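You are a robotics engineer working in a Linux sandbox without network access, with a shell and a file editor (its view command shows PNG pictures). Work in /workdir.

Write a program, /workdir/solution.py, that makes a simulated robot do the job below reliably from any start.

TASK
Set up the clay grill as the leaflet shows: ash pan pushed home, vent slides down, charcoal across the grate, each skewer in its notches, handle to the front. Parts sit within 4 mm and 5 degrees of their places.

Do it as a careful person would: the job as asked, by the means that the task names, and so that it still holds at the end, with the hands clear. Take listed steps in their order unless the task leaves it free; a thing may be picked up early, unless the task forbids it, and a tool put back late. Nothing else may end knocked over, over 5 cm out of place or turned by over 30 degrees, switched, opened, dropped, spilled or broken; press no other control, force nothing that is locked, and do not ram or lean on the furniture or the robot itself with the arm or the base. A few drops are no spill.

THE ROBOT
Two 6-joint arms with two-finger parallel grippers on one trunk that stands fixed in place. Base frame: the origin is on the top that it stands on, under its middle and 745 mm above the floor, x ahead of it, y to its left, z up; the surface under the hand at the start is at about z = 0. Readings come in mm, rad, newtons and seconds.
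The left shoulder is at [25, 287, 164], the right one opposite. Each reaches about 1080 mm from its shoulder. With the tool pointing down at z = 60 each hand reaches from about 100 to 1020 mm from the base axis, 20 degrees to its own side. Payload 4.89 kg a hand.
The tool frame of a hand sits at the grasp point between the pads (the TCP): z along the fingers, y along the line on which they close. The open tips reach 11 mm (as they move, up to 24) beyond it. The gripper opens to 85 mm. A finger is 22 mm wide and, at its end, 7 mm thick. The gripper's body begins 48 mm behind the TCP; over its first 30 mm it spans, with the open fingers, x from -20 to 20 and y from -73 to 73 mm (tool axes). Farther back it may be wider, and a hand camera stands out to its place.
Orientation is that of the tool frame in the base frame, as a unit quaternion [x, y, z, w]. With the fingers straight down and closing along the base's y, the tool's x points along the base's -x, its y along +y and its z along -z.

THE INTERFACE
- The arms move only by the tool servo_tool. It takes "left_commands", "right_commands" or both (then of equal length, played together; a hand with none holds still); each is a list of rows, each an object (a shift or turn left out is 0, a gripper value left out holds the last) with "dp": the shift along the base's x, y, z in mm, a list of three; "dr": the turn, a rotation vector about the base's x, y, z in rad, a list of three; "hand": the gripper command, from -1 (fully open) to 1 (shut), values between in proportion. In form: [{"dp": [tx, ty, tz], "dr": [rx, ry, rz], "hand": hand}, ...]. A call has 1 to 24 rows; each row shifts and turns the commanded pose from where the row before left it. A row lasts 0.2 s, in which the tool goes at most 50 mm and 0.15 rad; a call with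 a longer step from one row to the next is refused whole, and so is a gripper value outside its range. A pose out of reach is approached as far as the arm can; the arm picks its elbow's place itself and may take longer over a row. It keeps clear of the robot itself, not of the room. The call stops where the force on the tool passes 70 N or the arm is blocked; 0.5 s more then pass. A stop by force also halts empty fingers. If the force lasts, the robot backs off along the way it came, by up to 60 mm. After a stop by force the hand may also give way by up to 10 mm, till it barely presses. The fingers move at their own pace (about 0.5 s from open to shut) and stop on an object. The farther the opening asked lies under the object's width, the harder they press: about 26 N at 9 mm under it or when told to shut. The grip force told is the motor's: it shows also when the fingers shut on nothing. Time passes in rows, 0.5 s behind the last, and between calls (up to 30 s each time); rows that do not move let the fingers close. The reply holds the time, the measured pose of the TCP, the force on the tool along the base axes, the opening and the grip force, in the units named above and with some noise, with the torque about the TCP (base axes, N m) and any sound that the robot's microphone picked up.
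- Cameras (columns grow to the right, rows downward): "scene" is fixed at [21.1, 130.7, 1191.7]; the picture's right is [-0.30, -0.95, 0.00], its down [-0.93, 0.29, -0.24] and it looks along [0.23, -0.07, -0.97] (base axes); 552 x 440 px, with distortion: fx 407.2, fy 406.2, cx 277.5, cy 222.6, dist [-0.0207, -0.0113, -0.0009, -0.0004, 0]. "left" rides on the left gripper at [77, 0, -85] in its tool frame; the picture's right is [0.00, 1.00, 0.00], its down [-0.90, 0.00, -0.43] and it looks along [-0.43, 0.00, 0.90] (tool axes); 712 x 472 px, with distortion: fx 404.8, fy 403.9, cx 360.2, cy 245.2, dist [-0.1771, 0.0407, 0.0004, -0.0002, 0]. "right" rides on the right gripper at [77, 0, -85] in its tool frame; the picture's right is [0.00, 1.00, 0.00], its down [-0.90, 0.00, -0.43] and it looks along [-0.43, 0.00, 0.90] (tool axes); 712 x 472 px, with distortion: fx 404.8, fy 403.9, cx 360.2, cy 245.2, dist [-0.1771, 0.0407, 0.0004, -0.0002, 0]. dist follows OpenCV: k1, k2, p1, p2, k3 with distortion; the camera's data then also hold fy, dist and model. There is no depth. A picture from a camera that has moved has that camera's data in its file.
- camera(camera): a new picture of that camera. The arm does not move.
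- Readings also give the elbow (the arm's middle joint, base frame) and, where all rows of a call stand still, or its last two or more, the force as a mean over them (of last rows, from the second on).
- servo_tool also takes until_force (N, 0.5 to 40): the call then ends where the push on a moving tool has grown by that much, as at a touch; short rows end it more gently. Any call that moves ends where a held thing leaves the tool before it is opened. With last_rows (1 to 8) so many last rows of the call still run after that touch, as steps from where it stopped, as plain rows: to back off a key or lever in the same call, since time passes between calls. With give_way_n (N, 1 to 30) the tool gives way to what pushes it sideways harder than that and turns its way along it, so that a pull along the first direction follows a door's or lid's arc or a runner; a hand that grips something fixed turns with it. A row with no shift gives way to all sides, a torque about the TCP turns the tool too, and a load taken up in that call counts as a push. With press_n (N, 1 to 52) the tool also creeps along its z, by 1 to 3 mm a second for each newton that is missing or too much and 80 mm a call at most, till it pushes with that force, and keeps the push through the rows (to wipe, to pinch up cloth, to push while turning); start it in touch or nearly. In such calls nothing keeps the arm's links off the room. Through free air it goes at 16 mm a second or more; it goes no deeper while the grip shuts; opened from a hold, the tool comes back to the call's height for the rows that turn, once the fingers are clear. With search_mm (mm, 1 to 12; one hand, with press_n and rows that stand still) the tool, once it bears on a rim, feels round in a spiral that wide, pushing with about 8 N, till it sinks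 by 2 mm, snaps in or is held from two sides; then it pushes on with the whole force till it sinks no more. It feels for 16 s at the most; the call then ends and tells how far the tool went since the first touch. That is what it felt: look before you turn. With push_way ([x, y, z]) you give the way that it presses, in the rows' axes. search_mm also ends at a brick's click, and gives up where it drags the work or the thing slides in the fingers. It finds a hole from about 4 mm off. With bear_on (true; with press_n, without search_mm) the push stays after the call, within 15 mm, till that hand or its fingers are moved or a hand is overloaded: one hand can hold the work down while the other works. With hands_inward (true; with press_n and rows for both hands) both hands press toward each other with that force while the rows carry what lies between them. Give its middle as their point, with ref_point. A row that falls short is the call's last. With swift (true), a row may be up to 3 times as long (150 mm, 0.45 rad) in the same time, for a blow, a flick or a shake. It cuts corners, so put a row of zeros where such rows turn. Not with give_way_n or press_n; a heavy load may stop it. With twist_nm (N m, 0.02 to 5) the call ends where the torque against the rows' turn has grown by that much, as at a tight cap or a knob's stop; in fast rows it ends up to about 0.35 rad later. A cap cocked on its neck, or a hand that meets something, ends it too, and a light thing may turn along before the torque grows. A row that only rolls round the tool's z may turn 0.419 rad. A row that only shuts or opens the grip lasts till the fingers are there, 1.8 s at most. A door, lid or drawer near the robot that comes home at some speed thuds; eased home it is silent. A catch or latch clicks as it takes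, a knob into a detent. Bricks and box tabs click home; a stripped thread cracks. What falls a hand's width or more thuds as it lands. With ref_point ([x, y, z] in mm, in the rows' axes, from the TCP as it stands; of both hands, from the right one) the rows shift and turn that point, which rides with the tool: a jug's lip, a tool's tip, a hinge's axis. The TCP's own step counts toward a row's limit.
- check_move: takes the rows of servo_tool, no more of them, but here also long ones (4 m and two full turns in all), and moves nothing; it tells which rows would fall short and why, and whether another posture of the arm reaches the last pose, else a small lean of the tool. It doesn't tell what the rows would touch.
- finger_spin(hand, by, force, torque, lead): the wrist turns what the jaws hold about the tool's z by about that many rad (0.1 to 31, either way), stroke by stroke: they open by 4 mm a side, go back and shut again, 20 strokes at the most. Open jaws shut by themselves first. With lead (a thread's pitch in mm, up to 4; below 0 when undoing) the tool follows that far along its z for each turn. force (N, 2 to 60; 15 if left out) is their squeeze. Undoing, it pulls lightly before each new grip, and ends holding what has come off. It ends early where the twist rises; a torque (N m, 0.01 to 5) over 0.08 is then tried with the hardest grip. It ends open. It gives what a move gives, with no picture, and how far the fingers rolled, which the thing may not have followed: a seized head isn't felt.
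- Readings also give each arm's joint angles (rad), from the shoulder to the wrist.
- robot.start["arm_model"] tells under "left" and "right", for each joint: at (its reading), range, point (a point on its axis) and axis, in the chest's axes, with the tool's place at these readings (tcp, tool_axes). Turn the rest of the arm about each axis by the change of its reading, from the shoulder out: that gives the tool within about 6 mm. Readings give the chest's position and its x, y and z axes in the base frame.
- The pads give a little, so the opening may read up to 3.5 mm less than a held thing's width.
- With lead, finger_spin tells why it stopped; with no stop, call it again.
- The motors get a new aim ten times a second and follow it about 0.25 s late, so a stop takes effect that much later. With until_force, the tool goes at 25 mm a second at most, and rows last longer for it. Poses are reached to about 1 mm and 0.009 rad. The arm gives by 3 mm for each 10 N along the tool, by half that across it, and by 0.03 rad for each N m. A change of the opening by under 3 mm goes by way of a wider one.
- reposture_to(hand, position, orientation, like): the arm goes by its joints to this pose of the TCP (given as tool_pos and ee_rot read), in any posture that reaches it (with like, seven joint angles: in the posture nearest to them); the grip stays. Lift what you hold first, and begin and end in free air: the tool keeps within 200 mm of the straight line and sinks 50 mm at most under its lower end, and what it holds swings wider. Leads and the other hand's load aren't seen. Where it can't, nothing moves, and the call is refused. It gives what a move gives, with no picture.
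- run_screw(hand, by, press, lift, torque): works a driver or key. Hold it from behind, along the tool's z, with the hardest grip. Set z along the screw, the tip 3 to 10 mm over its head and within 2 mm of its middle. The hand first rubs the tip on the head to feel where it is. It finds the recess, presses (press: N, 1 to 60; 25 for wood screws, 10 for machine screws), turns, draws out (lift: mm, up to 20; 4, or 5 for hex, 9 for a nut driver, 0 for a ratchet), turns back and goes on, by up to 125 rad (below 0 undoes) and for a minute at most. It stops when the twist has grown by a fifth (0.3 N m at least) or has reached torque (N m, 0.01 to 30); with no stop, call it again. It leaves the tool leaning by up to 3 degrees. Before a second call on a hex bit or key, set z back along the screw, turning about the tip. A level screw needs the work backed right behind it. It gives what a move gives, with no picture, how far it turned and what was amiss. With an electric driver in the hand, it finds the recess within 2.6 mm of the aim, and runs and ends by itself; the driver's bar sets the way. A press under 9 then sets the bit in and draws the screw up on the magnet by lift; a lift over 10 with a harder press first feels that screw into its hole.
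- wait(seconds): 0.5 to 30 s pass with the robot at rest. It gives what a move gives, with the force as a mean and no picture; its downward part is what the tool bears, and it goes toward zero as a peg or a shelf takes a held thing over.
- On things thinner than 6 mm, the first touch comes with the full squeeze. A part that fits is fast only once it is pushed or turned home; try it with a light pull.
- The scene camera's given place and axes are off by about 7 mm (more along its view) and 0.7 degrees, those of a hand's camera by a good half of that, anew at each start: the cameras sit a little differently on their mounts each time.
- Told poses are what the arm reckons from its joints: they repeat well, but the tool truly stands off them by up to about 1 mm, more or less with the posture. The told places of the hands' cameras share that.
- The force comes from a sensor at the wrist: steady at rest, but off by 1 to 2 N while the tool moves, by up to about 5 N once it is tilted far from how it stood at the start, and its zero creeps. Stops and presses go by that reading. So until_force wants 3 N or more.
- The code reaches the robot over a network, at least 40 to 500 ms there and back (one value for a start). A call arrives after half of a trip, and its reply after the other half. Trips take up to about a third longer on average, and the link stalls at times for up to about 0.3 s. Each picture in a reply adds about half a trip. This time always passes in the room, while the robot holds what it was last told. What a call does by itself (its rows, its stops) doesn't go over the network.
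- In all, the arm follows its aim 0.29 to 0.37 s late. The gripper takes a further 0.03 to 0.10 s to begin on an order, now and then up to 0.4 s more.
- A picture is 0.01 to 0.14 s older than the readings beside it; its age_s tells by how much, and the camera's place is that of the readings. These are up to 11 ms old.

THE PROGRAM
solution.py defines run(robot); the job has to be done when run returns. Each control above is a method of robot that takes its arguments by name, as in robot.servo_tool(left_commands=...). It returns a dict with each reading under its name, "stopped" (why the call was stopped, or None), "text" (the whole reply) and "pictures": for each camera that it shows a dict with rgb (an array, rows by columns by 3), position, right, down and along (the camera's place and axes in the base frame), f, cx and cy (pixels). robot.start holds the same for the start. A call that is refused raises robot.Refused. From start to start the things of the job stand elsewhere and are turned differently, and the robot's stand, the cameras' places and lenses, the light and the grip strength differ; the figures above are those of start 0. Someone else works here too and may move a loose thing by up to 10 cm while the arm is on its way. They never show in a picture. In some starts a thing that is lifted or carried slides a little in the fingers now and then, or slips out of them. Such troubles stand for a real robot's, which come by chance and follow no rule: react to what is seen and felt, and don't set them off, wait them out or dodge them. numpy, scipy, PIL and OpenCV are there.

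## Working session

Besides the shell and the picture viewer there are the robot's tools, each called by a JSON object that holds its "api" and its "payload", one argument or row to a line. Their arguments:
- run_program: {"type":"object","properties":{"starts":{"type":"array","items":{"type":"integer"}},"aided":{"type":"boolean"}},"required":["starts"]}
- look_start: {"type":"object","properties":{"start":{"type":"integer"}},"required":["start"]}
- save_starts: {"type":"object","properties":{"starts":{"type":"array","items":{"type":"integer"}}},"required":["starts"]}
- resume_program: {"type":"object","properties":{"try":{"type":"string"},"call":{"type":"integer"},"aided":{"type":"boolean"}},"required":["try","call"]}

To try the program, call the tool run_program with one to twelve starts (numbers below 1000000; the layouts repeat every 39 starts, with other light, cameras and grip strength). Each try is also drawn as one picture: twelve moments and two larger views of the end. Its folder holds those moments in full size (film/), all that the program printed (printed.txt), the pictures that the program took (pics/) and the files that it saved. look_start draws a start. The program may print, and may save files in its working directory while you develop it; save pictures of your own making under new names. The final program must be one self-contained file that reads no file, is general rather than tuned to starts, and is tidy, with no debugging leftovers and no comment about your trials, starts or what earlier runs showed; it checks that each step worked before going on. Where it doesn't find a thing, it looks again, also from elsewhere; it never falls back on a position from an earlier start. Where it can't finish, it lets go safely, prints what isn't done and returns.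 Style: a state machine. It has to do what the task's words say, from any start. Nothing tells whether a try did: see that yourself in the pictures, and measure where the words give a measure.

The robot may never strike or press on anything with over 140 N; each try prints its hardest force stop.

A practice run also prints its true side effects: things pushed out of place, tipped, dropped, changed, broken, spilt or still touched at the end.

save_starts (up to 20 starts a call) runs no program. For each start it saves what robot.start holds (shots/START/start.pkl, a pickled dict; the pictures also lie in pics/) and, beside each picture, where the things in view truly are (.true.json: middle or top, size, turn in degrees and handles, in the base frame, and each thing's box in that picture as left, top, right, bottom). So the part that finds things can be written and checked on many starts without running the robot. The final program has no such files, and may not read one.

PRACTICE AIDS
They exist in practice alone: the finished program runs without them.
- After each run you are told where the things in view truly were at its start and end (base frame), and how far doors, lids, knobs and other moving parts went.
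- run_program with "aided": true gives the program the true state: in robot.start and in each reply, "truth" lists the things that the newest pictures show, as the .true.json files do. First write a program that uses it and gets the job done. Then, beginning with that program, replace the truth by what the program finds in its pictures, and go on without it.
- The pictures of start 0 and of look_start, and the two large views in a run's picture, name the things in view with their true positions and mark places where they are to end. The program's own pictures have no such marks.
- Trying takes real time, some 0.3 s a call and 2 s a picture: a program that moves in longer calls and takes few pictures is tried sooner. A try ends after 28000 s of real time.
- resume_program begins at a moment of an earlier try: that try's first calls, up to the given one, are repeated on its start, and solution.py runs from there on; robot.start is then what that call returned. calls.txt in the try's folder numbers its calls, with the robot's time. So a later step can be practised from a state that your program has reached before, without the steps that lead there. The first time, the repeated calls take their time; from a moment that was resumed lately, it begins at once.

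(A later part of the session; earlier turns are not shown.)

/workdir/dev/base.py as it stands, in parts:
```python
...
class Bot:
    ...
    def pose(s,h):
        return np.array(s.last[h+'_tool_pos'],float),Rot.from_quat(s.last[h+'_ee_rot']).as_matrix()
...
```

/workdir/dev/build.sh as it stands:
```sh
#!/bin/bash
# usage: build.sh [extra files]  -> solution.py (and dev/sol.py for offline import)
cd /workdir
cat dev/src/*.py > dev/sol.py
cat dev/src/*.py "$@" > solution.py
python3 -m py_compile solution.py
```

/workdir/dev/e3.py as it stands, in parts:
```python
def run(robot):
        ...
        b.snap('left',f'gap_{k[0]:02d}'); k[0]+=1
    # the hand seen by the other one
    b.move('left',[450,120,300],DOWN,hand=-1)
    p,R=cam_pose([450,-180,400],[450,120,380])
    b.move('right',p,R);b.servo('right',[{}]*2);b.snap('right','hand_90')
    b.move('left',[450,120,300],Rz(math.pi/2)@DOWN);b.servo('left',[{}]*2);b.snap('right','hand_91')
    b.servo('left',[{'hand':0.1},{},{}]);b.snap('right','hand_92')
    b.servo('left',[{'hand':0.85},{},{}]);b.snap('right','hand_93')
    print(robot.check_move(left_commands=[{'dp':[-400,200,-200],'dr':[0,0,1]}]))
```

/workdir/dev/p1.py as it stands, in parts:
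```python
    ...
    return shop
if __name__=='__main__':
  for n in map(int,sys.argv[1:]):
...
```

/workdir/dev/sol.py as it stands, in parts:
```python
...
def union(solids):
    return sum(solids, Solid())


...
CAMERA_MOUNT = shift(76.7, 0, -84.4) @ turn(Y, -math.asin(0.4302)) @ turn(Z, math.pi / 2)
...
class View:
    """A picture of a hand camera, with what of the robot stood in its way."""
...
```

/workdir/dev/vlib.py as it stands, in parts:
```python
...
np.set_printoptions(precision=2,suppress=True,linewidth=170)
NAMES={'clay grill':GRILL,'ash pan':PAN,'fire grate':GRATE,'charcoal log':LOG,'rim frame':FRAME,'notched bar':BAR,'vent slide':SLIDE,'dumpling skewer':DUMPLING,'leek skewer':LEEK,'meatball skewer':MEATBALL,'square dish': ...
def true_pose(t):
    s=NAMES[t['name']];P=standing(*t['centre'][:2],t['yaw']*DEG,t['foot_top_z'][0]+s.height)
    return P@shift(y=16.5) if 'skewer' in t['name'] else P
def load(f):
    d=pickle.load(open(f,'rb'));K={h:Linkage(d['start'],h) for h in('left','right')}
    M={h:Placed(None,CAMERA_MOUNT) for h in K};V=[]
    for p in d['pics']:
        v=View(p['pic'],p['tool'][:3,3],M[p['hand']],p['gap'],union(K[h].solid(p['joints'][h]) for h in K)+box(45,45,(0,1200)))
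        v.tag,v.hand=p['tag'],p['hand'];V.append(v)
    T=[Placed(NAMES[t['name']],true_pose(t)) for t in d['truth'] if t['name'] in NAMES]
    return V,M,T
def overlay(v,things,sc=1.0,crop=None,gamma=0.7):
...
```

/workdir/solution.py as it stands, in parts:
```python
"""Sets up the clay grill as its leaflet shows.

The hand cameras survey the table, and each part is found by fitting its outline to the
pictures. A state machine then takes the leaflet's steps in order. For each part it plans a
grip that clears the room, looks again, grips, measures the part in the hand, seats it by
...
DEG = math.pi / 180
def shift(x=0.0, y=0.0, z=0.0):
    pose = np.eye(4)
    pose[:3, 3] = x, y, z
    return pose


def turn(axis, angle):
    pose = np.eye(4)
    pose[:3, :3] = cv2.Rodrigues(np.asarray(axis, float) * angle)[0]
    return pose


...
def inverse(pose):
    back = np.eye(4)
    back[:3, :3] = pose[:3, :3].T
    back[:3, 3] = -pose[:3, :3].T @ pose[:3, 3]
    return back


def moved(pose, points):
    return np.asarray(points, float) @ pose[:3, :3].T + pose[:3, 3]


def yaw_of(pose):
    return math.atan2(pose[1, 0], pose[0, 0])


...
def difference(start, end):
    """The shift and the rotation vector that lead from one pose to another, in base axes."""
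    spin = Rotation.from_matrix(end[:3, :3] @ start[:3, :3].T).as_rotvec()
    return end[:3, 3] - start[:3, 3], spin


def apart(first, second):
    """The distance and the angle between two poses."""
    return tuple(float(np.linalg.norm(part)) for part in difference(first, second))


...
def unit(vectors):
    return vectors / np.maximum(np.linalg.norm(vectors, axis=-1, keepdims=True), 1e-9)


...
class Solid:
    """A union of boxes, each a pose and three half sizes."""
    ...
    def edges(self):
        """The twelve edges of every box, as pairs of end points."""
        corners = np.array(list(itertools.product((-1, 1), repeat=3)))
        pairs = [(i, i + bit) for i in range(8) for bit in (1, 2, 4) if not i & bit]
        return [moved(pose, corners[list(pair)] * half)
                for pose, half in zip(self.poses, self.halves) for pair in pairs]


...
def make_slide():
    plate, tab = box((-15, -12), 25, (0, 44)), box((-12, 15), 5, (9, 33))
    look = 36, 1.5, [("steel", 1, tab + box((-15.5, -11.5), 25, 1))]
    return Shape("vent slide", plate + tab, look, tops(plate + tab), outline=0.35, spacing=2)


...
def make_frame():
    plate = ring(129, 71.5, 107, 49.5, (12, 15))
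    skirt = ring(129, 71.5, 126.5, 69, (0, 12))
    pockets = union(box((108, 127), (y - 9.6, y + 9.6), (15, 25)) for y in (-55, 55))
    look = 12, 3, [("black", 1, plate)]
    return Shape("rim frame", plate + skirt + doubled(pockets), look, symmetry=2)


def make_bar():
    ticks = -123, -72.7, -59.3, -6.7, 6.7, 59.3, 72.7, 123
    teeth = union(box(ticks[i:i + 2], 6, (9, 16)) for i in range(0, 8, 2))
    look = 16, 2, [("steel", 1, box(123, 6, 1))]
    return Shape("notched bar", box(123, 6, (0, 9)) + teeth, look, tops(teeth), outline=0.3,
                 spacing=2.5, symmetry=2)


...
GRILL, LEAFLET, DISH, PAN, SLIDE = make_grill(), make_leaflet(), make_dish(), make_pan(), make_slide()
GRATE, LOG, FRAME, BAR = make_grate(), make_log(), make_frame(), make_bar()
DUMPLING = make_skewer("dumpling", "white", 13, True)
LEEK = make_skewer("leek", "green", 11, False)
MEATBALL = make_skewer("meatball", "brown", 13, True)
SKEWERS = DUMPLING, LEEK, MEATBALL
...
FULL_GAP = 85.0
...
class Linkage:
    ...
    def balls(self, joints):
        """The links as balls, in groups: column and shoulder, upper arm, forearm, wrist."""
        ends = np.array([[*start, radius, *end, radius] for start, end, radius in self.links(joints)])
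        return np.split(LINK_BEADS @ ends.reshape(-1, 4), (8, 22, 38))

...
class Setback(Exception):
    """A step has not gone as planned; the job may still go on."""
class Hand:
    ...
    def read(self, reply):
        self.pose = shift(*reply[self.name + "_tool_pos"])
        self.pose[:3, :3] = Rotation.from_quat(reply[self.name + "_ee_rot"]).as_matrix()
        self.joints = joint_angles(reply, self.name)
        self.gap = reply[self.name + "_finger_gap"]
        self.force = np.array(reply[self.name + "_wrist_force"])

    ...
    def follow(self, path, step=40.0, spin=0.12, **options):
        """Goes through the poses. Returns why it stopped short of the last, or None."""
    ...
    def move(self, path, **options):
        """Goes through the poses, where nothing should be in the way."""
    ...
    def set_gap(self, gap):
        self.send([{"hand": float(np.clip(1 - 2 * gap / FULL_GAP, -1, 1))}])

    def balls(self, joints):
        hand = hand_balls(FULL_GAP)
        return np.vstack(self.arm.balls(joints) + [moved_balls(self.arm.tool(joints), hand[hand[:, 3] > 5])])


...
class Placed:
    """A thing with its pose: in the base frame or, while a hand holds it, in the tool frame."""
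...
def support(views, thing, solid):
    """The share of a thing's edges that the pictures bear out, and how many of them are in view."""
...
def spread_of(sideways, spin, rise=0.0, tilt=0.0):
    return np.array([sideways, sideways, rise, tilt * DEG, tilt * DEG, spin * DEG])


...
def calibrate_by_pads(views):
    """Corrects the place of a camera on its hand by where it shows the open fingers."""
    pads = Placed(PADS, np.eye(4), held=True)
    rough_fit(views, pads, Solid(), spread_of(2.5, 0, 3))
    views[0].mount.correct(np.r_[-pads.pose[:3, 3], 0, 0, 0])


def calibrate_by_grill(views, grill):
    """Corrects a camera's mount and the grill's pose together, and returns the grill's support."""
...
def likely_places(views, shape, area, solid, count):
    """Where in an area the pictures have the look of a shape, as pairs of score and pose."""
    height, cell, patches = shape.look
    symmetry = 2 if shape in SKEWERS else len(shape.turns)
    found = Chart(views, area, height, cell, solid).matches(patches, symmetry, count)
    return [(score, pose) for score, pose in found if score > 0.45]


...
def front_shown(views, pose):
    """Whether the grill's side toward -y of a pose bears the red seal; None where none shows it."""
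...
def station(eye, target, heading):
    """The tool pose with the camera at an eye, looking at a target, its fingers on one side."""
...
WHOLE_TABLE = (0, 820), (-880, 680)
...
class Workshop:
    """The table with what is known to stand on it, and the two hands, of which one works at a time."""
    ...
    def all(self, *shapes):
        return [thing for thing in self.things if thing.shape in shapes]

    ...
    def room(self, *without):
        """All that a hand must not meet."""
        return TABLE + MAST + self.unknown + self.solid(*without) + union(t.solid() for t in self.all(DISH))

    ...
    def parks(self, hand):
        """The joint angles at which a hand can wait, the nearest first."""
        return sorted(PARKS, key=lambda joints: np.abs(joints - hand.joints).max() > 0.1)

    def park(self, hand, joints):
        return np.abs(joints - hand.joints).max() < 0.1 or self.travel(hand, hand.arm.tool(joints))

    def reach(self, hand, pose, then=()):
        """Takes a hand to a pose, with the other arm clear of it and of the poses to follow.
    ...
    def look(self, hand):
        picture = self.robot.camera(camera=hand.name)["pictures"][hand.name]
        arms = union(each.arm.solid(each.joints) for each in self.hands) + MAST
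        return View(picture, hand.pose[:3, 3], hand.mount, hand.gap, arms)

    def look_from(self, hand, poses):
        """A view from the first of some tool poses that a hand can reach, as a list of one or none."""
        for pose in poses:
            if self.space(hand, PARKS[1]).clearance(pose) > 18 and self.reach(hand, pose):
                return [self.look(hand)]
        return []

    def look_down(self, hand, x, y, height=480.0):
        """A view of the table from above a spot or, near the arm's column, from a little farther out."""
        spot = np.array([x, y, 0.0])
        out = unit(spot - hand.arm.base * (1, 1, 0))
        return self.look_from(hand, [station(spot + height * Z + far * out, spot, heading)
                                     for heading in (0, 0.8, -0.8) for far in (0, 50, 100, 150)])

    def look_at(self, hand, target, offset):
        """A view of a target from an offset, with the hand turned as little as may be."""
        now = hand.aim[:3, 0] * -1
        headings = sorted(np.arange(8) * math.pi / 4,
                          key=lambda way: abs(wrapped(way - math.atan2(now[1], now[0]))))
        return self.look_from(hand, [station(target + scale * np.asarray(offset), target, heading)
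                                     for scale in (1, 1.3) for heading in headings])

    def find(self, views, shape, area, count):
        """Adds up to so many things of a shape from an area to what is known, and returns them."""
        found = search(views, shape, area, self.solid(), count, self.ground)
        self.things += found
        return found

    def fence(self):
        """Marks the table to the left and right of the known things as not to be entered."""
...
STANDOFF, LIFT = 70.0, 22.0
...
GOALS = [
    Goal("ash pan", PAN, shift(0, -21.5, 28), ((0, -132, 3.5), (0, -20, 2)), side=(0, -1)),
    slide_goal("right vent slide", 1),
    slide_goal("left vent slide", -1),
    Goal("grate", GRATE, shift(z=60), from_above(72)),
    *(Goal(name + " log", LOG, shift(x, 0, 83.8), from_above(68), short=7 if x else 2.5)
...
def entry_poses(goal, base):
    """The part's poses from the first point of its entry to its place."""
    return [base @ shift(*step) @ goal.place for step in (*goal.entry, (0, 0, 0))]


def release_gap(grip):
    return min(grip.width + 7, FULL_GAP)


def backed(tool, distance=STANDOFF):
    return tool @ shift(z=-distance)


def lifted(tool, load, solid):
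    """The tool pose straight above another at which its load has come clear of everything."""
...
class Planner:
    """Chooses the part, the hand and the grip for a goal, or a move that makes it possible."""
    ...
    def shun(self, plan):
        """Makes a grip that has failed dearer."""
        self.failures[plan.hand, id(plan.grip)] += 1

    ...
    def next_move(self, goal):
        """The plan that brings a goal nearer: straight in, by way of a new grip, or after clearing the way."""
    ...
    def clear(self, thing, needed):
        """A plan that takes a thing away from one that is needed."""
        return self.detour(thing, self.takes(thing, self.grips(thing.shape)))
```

```bash
cd /workdir/dev && cat > src/70_job.py <<'EOF'


# -------------------------------------------------------------------------- the state machine

PARTS = Counter([FRAME, PAN, GRATE, LOG, LOG, LOG, BAR, BAR, DISH, *SKEWERS, SLIDE, SLIDE])
SURVEY = [(520, 30), (230, 30), (230, 330), (520, 330)], [(520, -570), (230, -570), (230, -270), (520, -270)]
IN_HAND = np.array([4, 0.6, 4, 1.2 * DEG, 4 * DEG, 1.0 * DEG])
PROBES = (0, 0), (0, 0), (1.3, 0), (-1.3, 0), (0, 1.3), (0, -1.3)
PATIENCE = 25


class Job:
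    """Each state is a method that does one thing, checks it and returns the next state."""

    def __init__(self, robot):
        self.robot = robot
        self.shop = Workshop(robot)
        self.planner = Planner(self.shop)
        self.views, self.leads = [], []
        self.plan, self.tries, self.setbacks = None, 0, 0

    def run(self):
        state = self.survey
        while state:
            try:
                state = state()
            except (Setback, self.robot.Refused) as trouble:
                print("Setback:", trouble)
                self.setbacks += 1
                state = self.recover if self.setbacks < PATIENCE and state != self.finish else (
                    None if state == self.finish else self.finish)
        undone = [goal.name for goal in GOALS if goal.name not in self.shop.seated]
        print("Not done: " + ", ".join(undone) if undone else "The grill is set up.")

    def survey(self):
        """Pictures the whole table from above."""
        self.views = [view for hand, spots in zip(self.shop.hands, SURVEY) for spot in spots
                      for view in self.shop.look_down(hand, *spot)]
        return self.find_parts if self.shop.grill else self.find_grill

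    def views_of(self, hand):
        return [view for view in self.views if view.mount is hand.mount]

    def find_grill(self):
        """Finds the two tall things, so that the hands can come lower."""
        shop = self.shop
        for hand in shop.hands:
            calibrate_by_pads(self.views_of(hand))
        shop.things = []
        area = WHOLE_TABLE
        for shape in (GRILL, LEAFLET):
            found = likely_places(self.views, shape, area, shop.solid(), 1)
            if not found:
                raise Setback(f"the {shape.name} is not to be seen")
            shop.things.append(Placed(shape, found[0][1]))
            x, y = found[0][1][:2, 3]
            area = (x - 150, x + 450), (y - 550, y + 600)
        shop.fence()
        return self.calibrate

    def calibrate(self):
        """Learns how each camera sits on its hand, from close views of the grill's rim."""
        shop = self.shop
        grill = shop.all(GRILL)[0]
        for hand in shop.hands[::-1]:
            top = grill.pose[:3, 3] + 115 * Z
            for heading, height in ((-1.3, 240), (0, 190), (1.3, 240)):
                way = np.array([math.cos(heading), math.sin(heading), 0])
                poses = [station(top - 40 * way + (height + more) * Z, top + 45 * way, heading) for more in (0, 60)]
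                self.views += shop.look_from(hand, poses)
            if calibrate_by_grill(self.views_of(hand), grill) < 0.7:
                raise Setback("the grill is not where it was seen")
        return self.find_front

    def find_front(self):
        """Tells the grill's front from its back by the seal over the slot."""
        shop = self.shop
        grill = shop.all(GRILL)[0]
        if grill.pose[0, 1] < 0:
            grill.pose = grill.pose @ turn(Z, math.pi)
        seal = moved(grill.pose, (41, -67.5, 79))
        front = front_shown(self.views, grill.pose)
        for hand in shop.hands:
            if front is None:
                front = front_shown(shop.look_at(hand, seal, 260 * Z - 130 * grill.pose[:3, 1]), grill.pose)
        if front is None:
            raise Setback("the grill's near side is not to be seen")
        if not front:
            grill.pose = grill.pose @ turn(Z, math.pi)
        shop.grill = grill
        return self.find_parts

    def missing(self):
        return PARTS - Counter(thing.shape for thing in self.shop.things)

    def find_parts(self):
        """Looks for the parts whose place isn't known: in the survey, else close up, else all over."""
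        shop = self.shop
        y = shop.grill.pose[1, 3]
        for shape, count in self.missing().items():
            shop.find(self.views, shape, ((0, 820), (y - 640, y + 600)), count)
        if set(self.missing()) - {DISH}:
            raise Setback("not to be seen: " + ", ".join(shape.name for shape in self.missing()))
        shop.fence()
        return self.choose

    def choose(self):
        """Plans the next move toward the leaflet's first open step."""
        goal = next((goal for goal in GOALS if goal.name not in self.shop.seated), None)
        if goal is None:
            return self.finish
        self.plan, self.tries = self.planner.next_move(goal), 0
        if self.plan is None:
            print(f"There is no way to bring the {goal.name} to its place.")
            return self.finish
        return self.approach

    def approach(self):
        """Brings the hand before the thing and measures it anew, from afar and from close by."""
        shop, (_, thing, hand, grip, _, _, poses) = self.shop, self.plan
        hand.set_gap(FULL_GAP)
        solid, views = shop.solid(thing), []
        spread = spread_of(2.5, 100 / thing.shape.radius + 0.3, 0.3)
        for distance in (STANDOFF + 0.7 * thing.shape.radius, STANDOFF):
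            if not views and shop.reach(hand, backed(thing.pose @ grip.tool, distance), poses):
                views.append(shop.look(hand))
        if not views:
            self.planner.shun(self.plan)
            raise Setback(f"there is no way to the {thing.shape.name}")
        self.measure(views, thing, solid, spread)
        hand.set_gap(grip.opening)
        hand.move([backed(thing.pose @ grip.tool, 34)])
        views.append(shop.look(hand))
        self.measure(views, thing, solid, spread / 2)
        return self.grip

    def measure(self, views, thing, solid, spread):
        locate(views, thing, solid, spread)
        if support(views[-1:], thing, solid)[0] < 0.55:
            self.lose(thing)
            raise Setback(f"the {thing.shape.name} is not where it was seen")

    def lose(self, thing):
        self.leads.append(thing.pose[:3, 3])
        self.shop.things.remove(thing)

    def grip(self):
        """Takes hold of the thing and lifts it clear."""
        shop, (_, thing, hand, grip, *_) = self.shop, self.plan
        tool = thing.pose @ grip.tool
        hand.move([backed(tool, 28), tool], step=5, until_force=7)
        hand.set_gap(0)
        if not max(grip.width - 4.5, 1) < hand.gap < grip.width + 2:
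            self.lose(thing)
            raise Setback(f"the fingers read {hand.gap} mm on the {thing.shape.name}")
        hand.load = Placed(thing.shape, inverse(grip.tool), held=True)
        shop.things.remove(thing)
        hand.move([lifted(tool, hand.load.balls(), shop.room())], step=10)
        return self.carry

    def entry(self):
        """The tool poses that take the held part along its entry."""
        plan = self.plan
        base = self.shop.grill.pose if plan.goal.name else plan.base
        return [pose @ inverse(plan.hand.load.pose) for pose in entry_poses(plan.goal, base)]

    def carry(self):
        if not self.shop.reach(self.plan.hand, self.entry()[0], self.entry()):
            raise Setback(f"there is no way to carry the {self.plan.goal.shape.name}")
        return self.align

    def align(self):
        """Measures the part in the hand and the grill under it, till the part stands at its entry."""
        shop, hand = self.shop, self.plan.hand
        for _ in range(3):
            views = [shop.look(hand)]
            backing = locate(views, hand.load, Solid(), IN_HAND)
            if backing < 0.5:
                raise Setback(f"the {hand.load.shape.name} is not seen in the hand")
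            distance, angle = apart(hand.aim, self.entry()[0])
            hand.move(self.entry()[:1], step=8, spin=0.05)
            if distance < 2.5 and angle < 2 * DEG:
                break
        return self.seat

    def seat(self):
        """Moves the part along its entry until it meets something, which should be its place."""
        hand, goal = self.plan.hand, self.plan.goal
        probe = shift(*self.plan.base[:3, :2] @ PROBES[self.tries])
        *way, home = [probe @ pose for pose in self.entry()]
        inward = unit(home[:3, 3] - way[-1][:3, 3])
        near = shift(*-12 * inward) @ home
        stop = hand.follow([*way, near], step=4, until_force=goal.push)
        if not stop:
            hand.follow([shift(*2.5 * inward) @ home], step=1.5, until_force=goal.push)
        short = (home[:3, 3] - hand.pose[:3, 3]) @ inward
        if short < goal.short:
            return self.release
        self.tries += 1
        hand.move([pose for pose in way[::-1] if (hand.pose[:3, 3] - pose[:3, 3]) @ inward > 0], step=8)
        if self.tries == len(PROBES):
            self.planner.shun(self.plan)
            raise Setback(f"the {goal.shape.name} stays {short:.0f} mm short of its place")
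        return self.align

    def release(self):
        shop, (_, thing, hand, grip, goal, base, _) = self.shop, self.plan
        thing.pose = (shop.grill.pose if goal.name else base) @ goal.place
        hand.load = None
        shop.things.append(thing)
        hand.set_gap(release_gap(grip))
        hand.move([backed(hand.aim, 25)], step=8)
        hand.move([backed(hand.aim, STANDOFF - 25)])
        return self.verify if goal.name else self.choose

    def verify(self):
        """Looks whether the part sits in its place."""
        shop, (_, thing, hand, _, goal, *_) = self.shop, self.plan
        hand.set_gap(FULL_GAP)
        views = [shop.look(hand)]
        place = shop.grill.pose @ goal.place
        offset = shop.grill.pose[:3, :3] @ (*np.multiply(goal.side, 120), 200)
        views += shop.look_at(hand, place[:3, 3], offset)
        backing = locate(views, thing, shop.solid(thing), spread_of(2, 2, 2, 1))
        distance, angle = apart(thing.pose, place)
        shop.seated[goal.name] = thing
        return self.choose

    def recover(self):
        return self.finish

    def finish(self):
        """Lets go of what is held and takes both hands out of the way."""
        shop = self.shop
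        for hand in shop.hands:
            any(shop.park(hand, joints) for joints in shop.parks(hand))
        return None


def run(robot):
    Job(robot).run()
EOF
cat > debug.py <<'EOF'


# ---- development hooks
import pickle, time as _time
np.set_printoptions(precision=1, suppress=True, linewidth=170)
_N={'clay grill':GRILL,'ash pan':PAN,'fire grate':GRATE,'charcoal log':LOG,'rim frame':FRAME,'notched bar':BAR,'vent slide':SLIDE,'dumpling skewer':DUMPLING,'leek skewer':LEEK,'meatball skewer':MEATBALL,'square dish':DISH,'leaflet':LEAFLET}
_D=dict(job=None,state='',n=0,calls=0,t=0.0,truth=[])
def _true(shape,pose):
    c=moved(pose,np.array(shape.solid.edges()).reshape(-1,3));mid=(np.array(shape.solid.edges()).reshape(-1,3));mid=moved(pose,(mid.min(0)+mid.max(0))/2)
    T=[t for t in _D['truth'] if _N.get(t['name']) is shape]
    if not T: return ''
    t=min(T,key=lambda t:np.linalg.norm(mid-t['centre']))
    dy=(yaw_of(pose)/DEG-t['yaw']+180/len(shape.turns))%(360/len(shape.turns))-180/len(shape.turns)
    return f"vs truth {mid-t['centre']} yaw {dy:.1f} tilt {math.degrees(math.acos(min(1,pose[2,2]))):.1f}/{t['tilt']}"
class _Robot:
    def __init__(s,r): s.r=r;s.start=r.start;s.Refused=r.Refused
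    def __getattr__(s,k):
        f=getattr(s.r,k)
        def g(**a):
            r=f(**a);_D['calls']+=1;_D['t']=r.get('time',_D['t'])
            if k=='camera': _D['truth']=r.get('truth') or [];_D['pic']=r['pictures'][a['camera']]
            elif r.get('stopped') or 'sound' in r['text'].lower():
                h='left' if 'left_commands' in a else 'right'
                print('      stop:',r.get('stopped'),np.array(r[h+'_wrist_force']),[l for l in r['text'].split('\n') if 'sound' in l.lower()])
            return r
        return g
_look=Workshop.look
def _look2(shop,hand):
    v=_look(shop,hand);_D['n']+=1;v.n=_D['n']
    pic=dict(_D['pic']);pic['rgb']=cv2.imencode('.png',pic['rgb'])[1]
    idx=lambda t:(t.shape.name,t.pose.copy(),t.held)
    pickle.dump(dict(pic=pic,hand=hand.name,tool=hand.pose,gap=hand.gap,mount=hand.mount.pose,arms=(v.arms.poses,v.arms.halves),truth=_D['truth'],state=_D['state'],
        things=[idx(t) for t in shop.things+[h.load for h in shop.hands if h.load]]),open(f'v{v.n:03}.pkl','wb'))
    return v
Workshop.look=_look2
_locate=locate
def locate(views,thing,solid,spread):
    before=thing.pose.copy();s=_locate(views,thing,solid,spread)
    if _D['state'] not in('find_parts','find_lost'):
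        d,r=difference(before,thing.pose);P=views[-1].tool@thing.pose if thing.held else thing.pose
        print(f"    fit v{[v.n for v in views]} {thing.shape.name}{' held' if thing.held else ''} s={s:.2f} last={np.array(support(views[-1:],thing,solid)).round(2).tolist()} d={d} r={r/DEG}",_true(thing.shape,P))
    return s
def _wrap(name):
    f=getattr(Job,name)
    def g(job):
        _D['state']=name;t0=_time.process_time();r=f(job);p=job.plan
        if name=='choose' and r==job.approach:
            z=p.grip.tool[:3,2];print(f"[{_D['calls']} t={_D['t']:.0f}] PLAN {p.thing.shape.name} at {p.thing.pose[:3,3]} -> {p.goal.name or p.goal.place[:2,3]} {p.hand.name} lean {math.degrees(math.acos(-z[2])):.0f} x {p.grip.tool[:3,0]} open {p.grip.opening} cost {p.cost:.1f} cpu {_time.process_time()-t0:.1f}")
        if name=='grip': print('    gap',p.hand.gap,'force',p.hand.force)
        if name=='seat' and r==job.release:
            B=job.shop.grill.pose if p.goal.name else p.base;d,r2=difference(p.goal.place,inverse(B)@p.hand.pose@p.hand.load.pose);print('    seated off',d,r2/DEG,'force',p.hand.force,'tries',job.tries)
        if name=='seat' and r!=job.release: print('    not seated, try',job.tries)
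        if name=='find_parts': print('   found',[(t.shape.name[:6],*t.pose[:2,3].round().astype(int).tolist(),round(yaw_of(t.pose)/DEG)) for t in job.shop.things],f'cpu {_time.process_time()-t0:.1f}')
        return r
    setattr(Job,name,g)
for _n in 'survey find_grill calibrate find_front find_parts find_lost choose approach grip carry align seat release verify recover review finish'.split():
    if hasattr(Job,_n): _wrap(_n)
def run(robot):
    Job(_Robot(robot)).run();print('calls',_D['calls'],'pics',_D['n'],'time',_D['t'],'cpu',_time.process_time())
EOF
./build.sh debug.py 2>&1 || ./build.sh dev/debug.py; tail -3 ../solution.py
```

```text
cat: debug.py: No such file or directory

def run(robot):
    Job(robot).run()
```

```bash
cd /workdir && dev/build.sh dev/debug.py; tail -2 solution.py
```

```text
def run(robot):
    Job(_Robot(robot)).run();print('calls',_D['calls'],'pics',_D['n'],'time',_D['t'],'cpu',_time.process_time())
```

{"api": "run_program", "payload": {
  "starts": [1,4],
  "aided": true
}}

```text
start 1: the program ran to its end; ended at 87 s after 33 calls; force stops 0; side effects: none; picture: runs/012_start1/film.png
truly, at the start (base frame, mm): clay grill middle [467.0, 40.0, 58.0], turned -95.0 degrees; ash pan middle [300.0, 62.0, 15.0], turned -89.0 degrees; fire grate middle [272.0, 331.0, 11.0], turned -109.0 degrees; charcoal log middle [242.0, -293.0, 18.0], turned 156.0 degrees; charcoal log middle [179.0, 118.0, 18.0], turned -170.0 degrees; charcoal log middle [256.0, -444.0, 18.0], turned 36.0 degrees; vent slide middle [372.0, -150.0, 22.0], turned -76.0 degrees; vent slide middle [505.0, -157.0, 22.0], turned 116.0 degrees; rim frame middle [449.0, 367.0, 13.0], turned 91.0 degrees; notched bar middle [566.0,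 341.0, 8.0], turned -91.0 degrees; notched bar middle [672.0, -141.0, 8.0], turned 136.0 degrees; dumpling skewer middle [444.0, -303.0, 18.0], turned -95.0 degrees; leek skewer middle [439.0, -354.0, 16.0], turned -95.0 degrees; meatball skewer middle [449.0, -251.0, 18.0], turned -95.0 degrees; leaflet middle [690.0, 276.0, 133.0], turned -89.0 degrees; square dish middle [446.0, -303.0, 6.0], turned -95.0 degrees
truly, at the end (base frame, mm): clay grill middle [467.0, 40.0, 58.0], turned -95.0 degrees; ash pan middle [300.0, 62.0, 15.0], turned -89.0 degrees; fire grate middle [272.0, 331.0, 11.0], turned -109.0 degrees; charcoal log middle [242.0, -293.0, 18.0], turned 156.0 degrees; charcoal log middle [179.0, 118.0, 18.0], turned -170.0 degrees; charcoal log middle [256.0, -444.0, 18.0], turned 36.0 degrees; vent slide middle [372.0, -150.0, 22.0], turned -76.0 degrees; vent slide middle [505.0, -157.0, 22.0], turned 116.0 degrees; rim frame middle [449.0, 367.0, 13.0], turned 91.0 degrees; notched bar middle [566.0, 341.0, 8.0], turned -91.0 degrees; notched bar middle [672.0, -141.0, 8.0], turned 136.0 degrees; dumpling skewer middle [444.0, -303.0, 18.0], turned -95.0 degrees; leek skewer middle [439.0, -354.0, 16.0], turned -95.0 degrees; meatball skewer middle [449.0, -251.0, 18.0], turned -95.0 degrees
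Setback: not to be seen: log, vent slide
Not done: ash pan, right vent slide, left vent slide, grate, left log, right log, middle log, rim frame, back bar, front bar, dumpling skewer, leek skewer, meatball skewer
calls 33 pics 14 time 87.3 cpu 20.558552098

start 4: the program ran to its end; ended at 240 s after 116 calls; force stops 0; side effects: none; picture: runs/012_start4/film.png
truly, at the start (base frame, mm): clay grill middle [460.0, 30.0, 58.0], turned -87.0 degrees; ash pan middle [275.0, 78.0, 15.0], turned -80.0 degrees; fire grate middle [213.0, 316.0, 11.0], turned -118.0 degrees; charcoal log middle [122.0, -106.0, 18.0], turned 65.0 degrees; charcoal log middle [297.0, -88.0, 18.0], turned -84.0 degrees; charcoal log middle [207.0, -254.0, 18.0], turned 72.0 degrees; vent slide middle [317.0, -193.0, 22.0], turned -95.0 degrees; vent slide middle [470.0, -188.0, 22.0], turned 113.0 degrees; rim frame middle [458.0, 378.0, 13.0], turned -90.0 degrees; notched bar middle [557.0, 330.0, 8.0], turned -90.0 degrees; notched bar middle [606.0, -159.0, 8.0], turned -68.0 degrees; dumpling skewer middle [413.0, -349.0, 18.0], turned -72.0 degrees; leek skewer middle [429.0, -398.0, 16.0], turned -72.0 degrees; meatball skewer middle [397.0, -299.0, 18.0], turned -72.0 degrees; leaflet middle [683.0, 242.0, 133.0], turned -92.0 degrees; square dish middle [415.0, -348.0, 6.0], turned -72.0 degrees
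truly, at the end (base frame, mm): clay grill middle [460.0, 30.0, 58.0], turned -87.0 degrees; ash pan middle [435.0, 30.0, 41.0], turned -87.0 degrees; fire grate middle [147.0, 258.0, 11.0], turned -118.0 degrees; charcoal log middle [122.0, -106.0, 18.0], turned 65.0 degrees; charcoal log middle [297.0, -88.0, 18.0], turned -84.0 degrees; charcoal log middle [207.0, -254.0, 18.0], turned 72.0 degrees; vent slide middle [468.0, -111.0, 52.0], turned -87.0 degrees; vent slide middle [454.0, 171.0, 52.0], turned 93.0 degrees; rim frame middle [458.0, 378.0, 13.0], turned -90.0 degrees; notched bar middle [557.0, 330.0, 8.0], turned -90.0 degrees; notched bar middle [606.0, -159.0, 8.0], turned -68.0 degrees; dumpling skewer middle [413.0, -349.0, 18.0], turned -72.0 degrees; leek skewer middle [429.0, -398.0, 16.0], turned -72.0 degrees
    fit v[18, 19] ash pan s=0.85 last=[0.85, 225.61] d=[-2.1  0.8 -0.1] r=[ 0.   0.1 -0.1] vs truth [ 2.1 -0.2  1.2] yaw -0.2 tilt 0.1/0
[57 t=131] PLAN vent slide at [ 316.7 -189.8    0. ] -> right vent slide left lean 25 x [-0.9  0.   0.4] open 28 cost 2.9 cpu 0.7
    fit v[20] vent slide s=0.95 last=[0.95, 111.75] d=[ 0.2 -3.7 -0.2] r=[0.  0.  0.3] vs truth [-0.1 -0.5 -0.2] yaw 0.3 tilt 0.0/0
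    fit v[20, 21] vent slide s=0.95 last=[0.94, 114.07] d=[-0.3  0.  -0. ] r=[ 0.   0.  -0.2] vs truth [-0.4 -0.5 -0.2] yaw 0.2 tilt 0.0/0
    gap 10.0 force [ 0.9 -0.2 -1.1]
    fit v[22] vent slide held s=0.96 last=[0.96, 90.56] d=[-0.4 -0.1  0.9] r=[-0.2  0.3  0.1] vs truth [ 0.2 -0.7 -1.8] yaw -0.4 tilt 0.5/1
    seated off [ 0.4  0.7 -1.1] [-0.1  0.2  0.2] force [ 0.5 -0.9  4.2] tries 0
    fit v[23, 24] vent slide s=0.85 last=[0.7, 92.92] d=[ 0.6 -1.  -3.7] r=[0.5 0.4 0.1] vs truth [ 0.3 -0.4 -4.4] yaw 0.0 tilt 0.6/2
[84 t=177] PLAN vent slide at [ 469.8 -187.1    0. ] -> left vent slide right lean 10 x [-1.   0.   0.2] open 28 cost 4.4 cpu 0.3
    fit v[25] vent slide s=0.91 last=[0.91, 112.21] d=[-0.3  0.8 -0.1] r=[0.  0.  0.6] vs truth [-0.5  1.7 -0.1] yaw -0.1 tilt 0.0/0
    fit v[25, 26] vent slide s=0.90 last=[0.87, 114.52] d=[-0.  -0.4 -0.2] r=[ 0.   0.  -0.1] vs truth [-0.6  1.2 -0.3] yaw -0.2 tilt 0.0/0
    gap 10.0 force [ 0.4 -0.1 -0.9]
    fit v[27] vent slide held s=0.96 last=[0.96, 86.83] d=[-0.1 -0.   0.1] r=[0.3 0.4 0.2] vs truth [-0.6  0.4 -0.5] yaw -0.2 tilt 0.6/0
      stop: stopped in row 10 (right hand): the force on the tool changed by as much as was asked; the commanded pose now lies on the row's line, as far along as the tool got [-0.1 -0.1  0.7] []
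    seated off [0.1 0.2 0.9] [-0.   0.2 -0.1] force [-0.1 -0.1  0.7] tries 0
    fit v[28, 29] vent slide s=0.97 last=[0.95, 93.35] d=[-0.3  0.6 -0.5] r=[-0.6  0.5  0.3] vs truth [-0.7  0.2 -1.2] yaw 0.2 tilt 0.8/2
[109 t=229] PLAN grate at [212.5 316.9   0. ] -> grate right lean 10 x [-0.  -1.  -0.2] open 85 cost 2.8 cpu 0.2
    fit v[30] grate s=0.96 last=[0.96, 420.0] d=[-0.5  0.   1.1] r=[0.  0.  0.3] vs truth [-0.9  0.9  1.1] yaw 0.3 tilt 0.0/0
    fit v[30, 31] grate s=0.59 last=[0.2, 387.0] d=[ 0.1  0.1 -0. ] r=[ 0.  0. -0.] vs truth [56.1 51.1  1. ] yaw 0.3 tilt 0.0/0
Setback: the grate is not where it was seen
Not done: grate, left log, right log, middle log, rim frame, back bar, front bar, dumpling skewer, leek skewer, meatball skewer
calls 116 pics 31 time 239.3 cpu 25.546977793
```

```bash
cd /workdir && head -20 runs/012_start4/printed.txt; ls runs/012_start1 | head -30; cat > dev/rlib.py <<'EOF'
from vlib import *
SH={s.name:s for s in NAMES.values()}
def rview(run,n):
    f=glob.glob(f'/workdir/runs/{run}*/v{n:03}.pkl')[0];d=pickle.load(open(f,'rb'))
    pic=dict(d['pic']);pic['rgb']=cv2.imdecode(pic['rgb'],1)
    v=View(pic,d['tool'][:3,3],Placed(None,d['mount']),d['gap'],Solid(*d['arms']));v.d=d;v.hand=d['hand'];v.n=n
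    v.things=[Placed(SH[a],b,c) for a,b,c in d['things']]
    v.truth=[Placed(NAMES[t['name']],true_pose(t)) for t in d['truth'] if t['name'] in NAMES]
    return v
def montage(ims,cols,out='/workdir/dev/a.png'):
    while len(ims)%cols: ims.append(np.zeros_like(ims[0]))
    cv2.imwrite(out,np.vstack([np.hstack(ims[i:i+cols]) for i in range(0,len(ims),cols)]))
if __name__=='__main__':
    run=sys.argv[1];mode=sys.argv[2];ns=list(map(int,sys.argv[3:]));ims=[]
    for n in ns:
        v=rview(run,n);im=overlay(v,[t for t in {'t':v.truth,'b':v.things,'n':[]}[mode] if t.shape is not LEAFLET],1.0 if len(ns)<7 else 0.7)
        cv2.putText(im,f"{n} {v.d['state']} {v.hand}",(5,20),0,0.6,(0,255,255),2);ims.append(im)
    montage(ims,1 if len(ns)==1 else 2 if len(ns)<7 else 3)
EOF
cd dev; python3 rlib.py 012_start1 t 1 2 3 4 5 6 7 8
```

```text
   found [('grill', 460, 30, -87), ('leafle', 685, 243, -91), ('rim fr', 458, 380, 90), ('ash pa', 275, 78, -80), ('grate', 213, 317, 62), ('log', 207, -253, 73), ('log', 297, -88, 96), ('log', 122, -105, 65), ('notche', 557, 331, 90), ('notche', 606, -157, 112), ('dish', 415, -346, 108), ('dumpli', 429, -341, -72), ('leek s', 445, -391, -72), ('meatba', 413, -291, -72), ('vent s', 470, -187, 112), ('vent s', 317, -190, -95)] cpu 16.5
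[32 t=68] PLAN ash pan at [275.4  78.5   0. ] -> ash pan left lean 22 x [-0.   0.9  0.4] open 29.6 cost 5.2 cpu 0.5
    fit v[15] ash pan s=0.79 last=[0.79, 225.89] d=[ 1.6 -0.5  0.7] r=[ 0.   0.  -0.2] vs truth [ 2.2 -0.   0.7] yaw -0.3 tilt 0.0/0
    fit v[15, 16] ash pan s=0.79 last=[0.77, 226.27] d=[-0.1  0.  -0. ] r=[0. 0. 0.] vs truth [2.1 0.  0.7] yaw -0.3 tilt 0.0/0
    gap 8.0 force [ 0.   0.6 -0.9]
    fit v[17] ash pan held s=0.75 last=[0.75, 211.84] d=[0.5 0.1 0.3] r=[0.1 0.1 0.1] vs truth [1.9 0.  0.4] yaw -0.5 tilt 0.2/0
      stop: stopped in row 9 (left hand): the force on the tool changed by as much as was asked; the commanded pose now lies on the row's line, as far along as the tool got [-0.8 -0.2  0.1] []
    seated off [-0.2 -2.2 -0.4] [ 0.1  0.2 -0.3] force [-0.8 -0.2  0.1] tries 0
    fit v[18, 19] ash pan s=0.85 last=[0.85, 225.61] d=[-2.1  0.8 -0.1] r=[ 0.   0.1 -0.1] vs truth [ 2.1 -0.2  1.2] yaw -0.2 tilt 0.1/0
[57 t=131] PLAN vent slide at [ 316.7 -189.8    0. ] -> right vent slide left lean 25 x [-0.9  0.   0.4] open 28 cost 2.9 cpu 0.7
    fit v[20] vent slide s=0.95 last=[0.95, 111.75] d=[ 0.2 -3.7 -0.2] r=[0.  0.  0.3] vs truth [-0.1 -0.5 -0.2] yaw 0.3 tilt 0.0/0
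    fit v[20, 21] vent slide s=0.95 last=[0.94, 114.07] d=[-0.3  0.  -0. ] r=[ 0.   0.  -0.2] vs truth [-0.4 -0.5 -0.2] yaw 0.2 tilt 0.0/0
    gap 10.0 force [ 0.9 -0.2 -1.1]
    fit v[22] vent slide held s=0.96 last=[0.96, 90.56] d=[-0.4 -0.1  0.9] r=[-0.2  0.3  0.1] vs truth [ 0.2 -0.7 -1.8] yaw -0.4 tilt 0.5/1
    seated off [ 0.4  0.7 -1.1] [-0.1  0.2  0.2] force [ 0.5 -0.9  4.2] tries 0
    fit v[23, 24] vent slide s=0.85 last=[0.7, 92.92] d=[ 0.6 -1.  -3.7] r=[0.5 0.4 0.1] vs truth [ 0.3 -0.4 -4.4] yaw 0.0 tilt 0.6/2
[84 t=177] PLAN vent slide at [ 469.8 -187.1    0. ] -> left vent slide right lean 10 x [-1.   0.   0.2] open 28 cost 4.4 cpu 0.3
    fit v[25] vent slide s=0.91 last=[0.91, 112.21] d=[-0.3  0.8 -0.1] r=[0.  0.  0.6] vs truth [-0.5  1.7 -0.1] yaw -0.1 tilt 0.0/0
    fit v[25, 26] vent slide s=0.90 last=[0.87, 114.52] d=[-0.  -0.4 -0.2] r=[ 0.   0.  -0.1] vs truth [-0.6  1.2 -0.3] yaw -0.2 tilt 0.0/0
    gap 10.0 force [ 0.4 -0.1 -0.9]
calls.txt
film
film.png
pics
printed.txt
solution.py
v001.pkl
v002.pkl
v003.pkl
v004.pkl
v005.pkl
v006.pkl
v007.pkl
v008.pkl
v009.pkl
v010.pkl
v011.pkl
v012.pkl
v013.pkl
v014.pkl
```

View /workdir/dev/a.png

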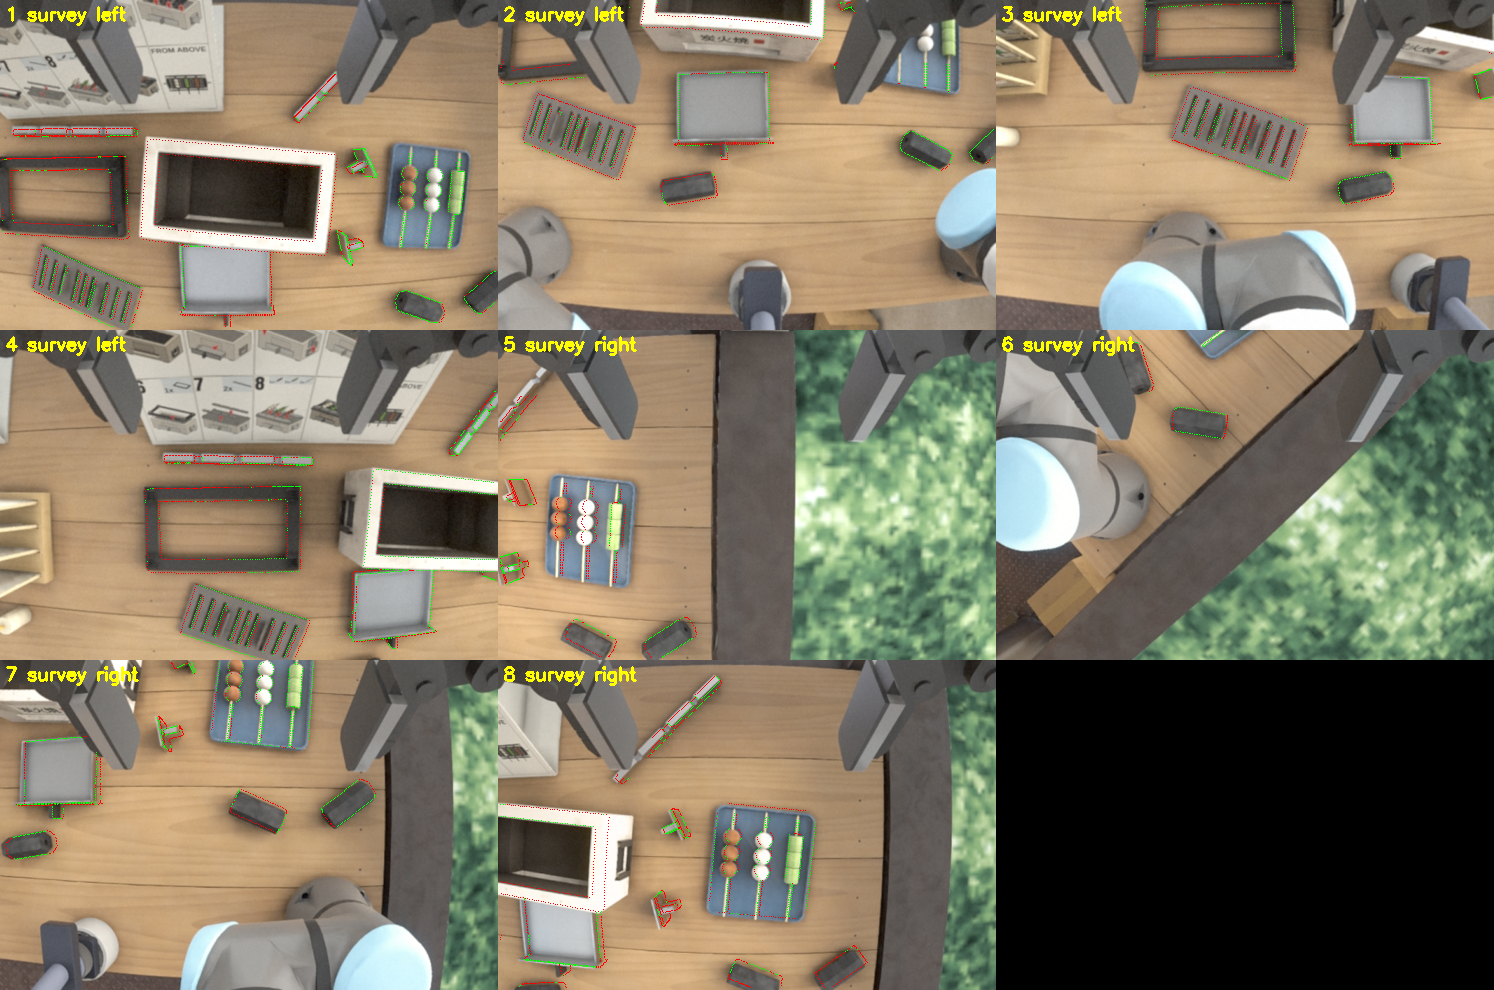

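```bash
cd /workdir/dev && cat > s1.py <<'EOF'
from rlib import *
def survey(run):
    V=[]
    for n in range(1,17):
        try: v=rview(run,n)
        except IndexError: break
        if v.d['state'] in('survey','calibrate'): V.append(v)
    M={h:Placed(None,CAMERA_MOUNT) for h in('left','right')}
    for v in V: v.mount=M[v.hand]
    T={}
    for v in V:
        for t in v.truth: T[t.shape.name,tuple(t.pose[:2,3].round())]=t
    T=list(T.values());g=Placed(GRILL,[t for t in T if t.shape is GRILL][0].pose)
    for h in('right','left'):
        W=[v for v in V if v.hand==h];calibrate_by_pads([v for v in W if v.d['state']=='survey']);calibrate_by_grill(W,g)
    return V,T,g
if __name__=='__main__':
  for run in sys.argv[1:]:
    V,T,g=survey(run)
    for shape,count in((LOG,3),(SLIDE,2)):
        solid=union(t.solid() for t in T if t.shape not in(shape,DISH,SLIDE))
        cell=shape.look[1];spread = spread_of(1.3 * cell, 40 * cell / shape.radius + 0.5, 0)
        for sc,P in likely_places(V,shape,((0,820),(-600,640)),solid,count+3):
            t=Placed(shape,P@shift(z=shape.height));s=locate(V,t,solid,spread)
            e=min((err(t,r) for r in T if r.shape is shape),key=lambda e:np.linalg.norm(e[:2]))
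            print(shape.name,round(sc,2),round(s,2),t.pose[:2,3],e[[0,1,5]],[(v.n,*np.round(support([v],t,solid),2).tolist()) for v in V if support([v],t,solid)[1]>3])
EOF
python3 s1.py 012_start1 012_start4
```

```text
log 0.92 0.99 [178.04 117.83] [-0.96 -0.17  0.34] [(2, 0.97, 86.68), (3, 0.96, 80.89), (7, 0.95, 67.92), (8, 0.91, 31.67), (9, 0.92, 36.16), (11, 0.96, 65.39), (12, 0.94, 44.92), (14, 0.95, 80.12)]
log 0.92 0.99 [ 241.74 -293.55] [-0.26 -0.55  0.55] [(1, 0.96, 68.31), (2, 0.96, 74.98), (5, 0.96, 69.53), (6, 0.93, 42.48), (7, 0.97, 93.15), (8, 0.95, 62.54), (9, 0.88, 21.1), (12, 0.87, 26.76)]
log 0.61 0.66 [173.01 145.  ] [-5.99 27.    0.52] [(2, 0.62, 85.22), (3, 0.66, 82.18), (7, 0.75, 54.5), (8, 0.68, 31.63), (11, 0.57, 55.66), (12, 0.38, 12.3), (14, 0.57, 62.48)]
log 0.58 0.6 [181.83  96.99] [  2.83 -21.01   0.25] [(2, 0.66, 88.9), (3, 0.64, 79.79), (4, 0.23, 11.02), (7, 0.63, 70.91), (8, 0.75, 32.44), (9, 0.41, 65.04), (11, 0.54, 79.2), (12, 0.49, 74.96), (14, 0.61, 95.42)]
log 0.55 0.67 [ 233.29 -313.  ] [ -8.71 -20.     0.49] [(1, 0.66, 67.36), (2, 0.73, 68.22), (5, 0.72, 60.68), (6, 0.59, 42.54), (7, 0.6, 108.03), (8, 0.65, 43.03), (9, 0.5, 13.53), (12, 0.45, 15.57)]
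log 0.55 0.66 [ 253.11 -267.42] [11.11 25.58  0.47] [(1, 0.62, 69.79), (2, 0.7, 76.68), (5, 0.6, 76.57), (6, 0.8, 33.89), (7, 0.67, 93.18), (8, 0.61, 88.34), (9, 0.49, 30.56), (12, 0.51, 45.22)]
vent slide 0.82 0.93 [ 371.61 -149.97] [-0.39  0.03 -0.66] [(1, 0.86, 44.63), (3, 0.65, 7.92), (5, 0.84, 25.61), (7, 0.88, 48.66), (8, 0.9, 48.85), (9, 0.61, 6.25), (10, 0.8, 16.78), (12, 0.63, 7.64), (13, 0.87, 29.29)]
vent slide 0.7 0.27 [216.28 269.24] [-155.72  419.24   57.26] [(1, 0.18, 11.58), (2, 0.33, 44.61), (3, 0.46, 47.88), (4, 0.29, 5.01), (11, 0.12, 48.84), (14, 0.11, 48.46)]
vent slide 0.67 0.37 [318.94 387.41] [ -53.06  537.41 -123.05] [(1, 0.33, 34.86), (2, 0.26, 39.19), (3, 0.49, 47.13), (4, 0.29, 44.39)]
vent slide 0.66 0.35 [273.   254.64] [ -99.    404.64 -122.13] [(1, 0.3, 37.2), (2, 0.24, 42.79), (3, 0.49, 47.18), (4, 0.32, 39.58), (11, 0.32, 41.25), (14, 0.31, 43.14)]
vent slide 0.61 0.27 [588.27 -62.46] [  83.27   94.54 -160.63] [(1, 0.38, 46.49), (4, 0.24, 38.57), (8, 0.08, 33.0), (9, 0.21, 58.54), (10, 0.33, 53.6), (11, 0.26, 67.53), (12, 0.2, 56.4), (13, 0.31, 51.08), (14, 0.25, 67.33)]
log 0.96 0.92 [ 206.51 -253.11] [-0.49  0.89  1.14] [(1, 0.93, 37.11), (2, 0.97, 109.57), (5, 0.92, 39.39), (7, 0.65, 97.62), (8, 0.9, 27.72), (9, 0.95, 72.13), (12, 0.96, 70.68)]
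log 0.95 0.91 [296.72 -87.63] [-0.28  0.37  0.49] [(1, 0.96, 78.3), (2, 0.97, 101.31), (3, 0.97, 86.57), (4, 0.94, 72.93), (5, 0.56, 35.32), (7, 0.39, 47.93), (8, 0.73, 77.75), (9, 0.97, 102.55), (11, 0.69, 6.82), (12, 0.97, 103.37)]
log 0.94 0.88 [ 121.71 -105.01] [-0.29  0.99  0.04] [(2, 0.98, 119.87), (3, 0.96, 71.6), (7, 0.53, 81.08), (9, 0.83, 42.12), (12, 0.92, 36.76)]
log 0.71 0.43 [457.81 246.09] [160.81 334.09  -5.81] [(1, 0.1, 82.95), (3, 0.04, 68.41), (4, 0.06, 87.27), (10, 0.53, 167.72), (11, 0.79, 103.61), (13, 0.51, 160.28), (14, 0.57, 104.66)]
log 0.59 0.66 [282.56 -89.2 ] [-14.44  -1.2    0.42] [(1, 0.74, 77.47), (2, 0.6, 110.89), (3, 0.69, 85.42), (4, 0.72, 72.59), (5, 0.39, 35.66), (7, 0.25, 62.9), (8, 0.59, 77.11), (9, 0.76, 101.43), (12, 0.75, 102.27)]
log 0.58 0.54 [ 140.12 -113.72] [18.12 -7.72 -0.02] [(2, 0.62, 93.77), (3, 0.72, 60.64), (4, 0.02, 3.15), (5, 0.08, 8.99), (7, 0.29, 81.89), (9, 0.54, 62.2), (12, 0.57, 57.05)]
vent slide 0.92 0.92 [ 469.77 -187.15] [-0.23  0.85 -0.64] [(1, 0.91, 47.6), (5, 0.76, 39.47), (7, 0.75, 41.51), (8, 0.79, 48.3), (9, 0.89, 54.14), (10, 0.94, 77.1), (12, 0.93, 54.2), (13, 0.93, 77.74)]
vent slide 0.9 0.86 [ 316.7  -189.79] [-0.3   3.21  0.04] [(1, 0.72, 42.26), (2, 0.47, 5.62), (5, 0.86, 41.57), (7, 0.9, 49.02), (8, 0.87, 46.85), (9, 0.62, 11.56), (12, 0.56, 12.33)]
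vent slide 0.65 0.35 [273.32 366.83] [ -43.68  559.83 -113.13] [(1, 0.23, 34.85), (2, 0.33, 37.78), (3, 0.48, 47.73), (4, 0.28, 40.18)]
vent slide 0.65 0.29 [223.43 397.58] [-93.57 590.58  67.13] [(1, 0.1, 26.68), (2, 0.15, 40.82), (3, 0.48, 47.03), (4, 0.2, 5.54)]
vent slide 0.65 0.4 [204.62 237.42] [-112.38  430.42 -113.  ] [(2, 0.39, 41.35), (3, 0.53, 47.97), (11, 0.3, 42.83), (14, 0.29, 43.17)]
```

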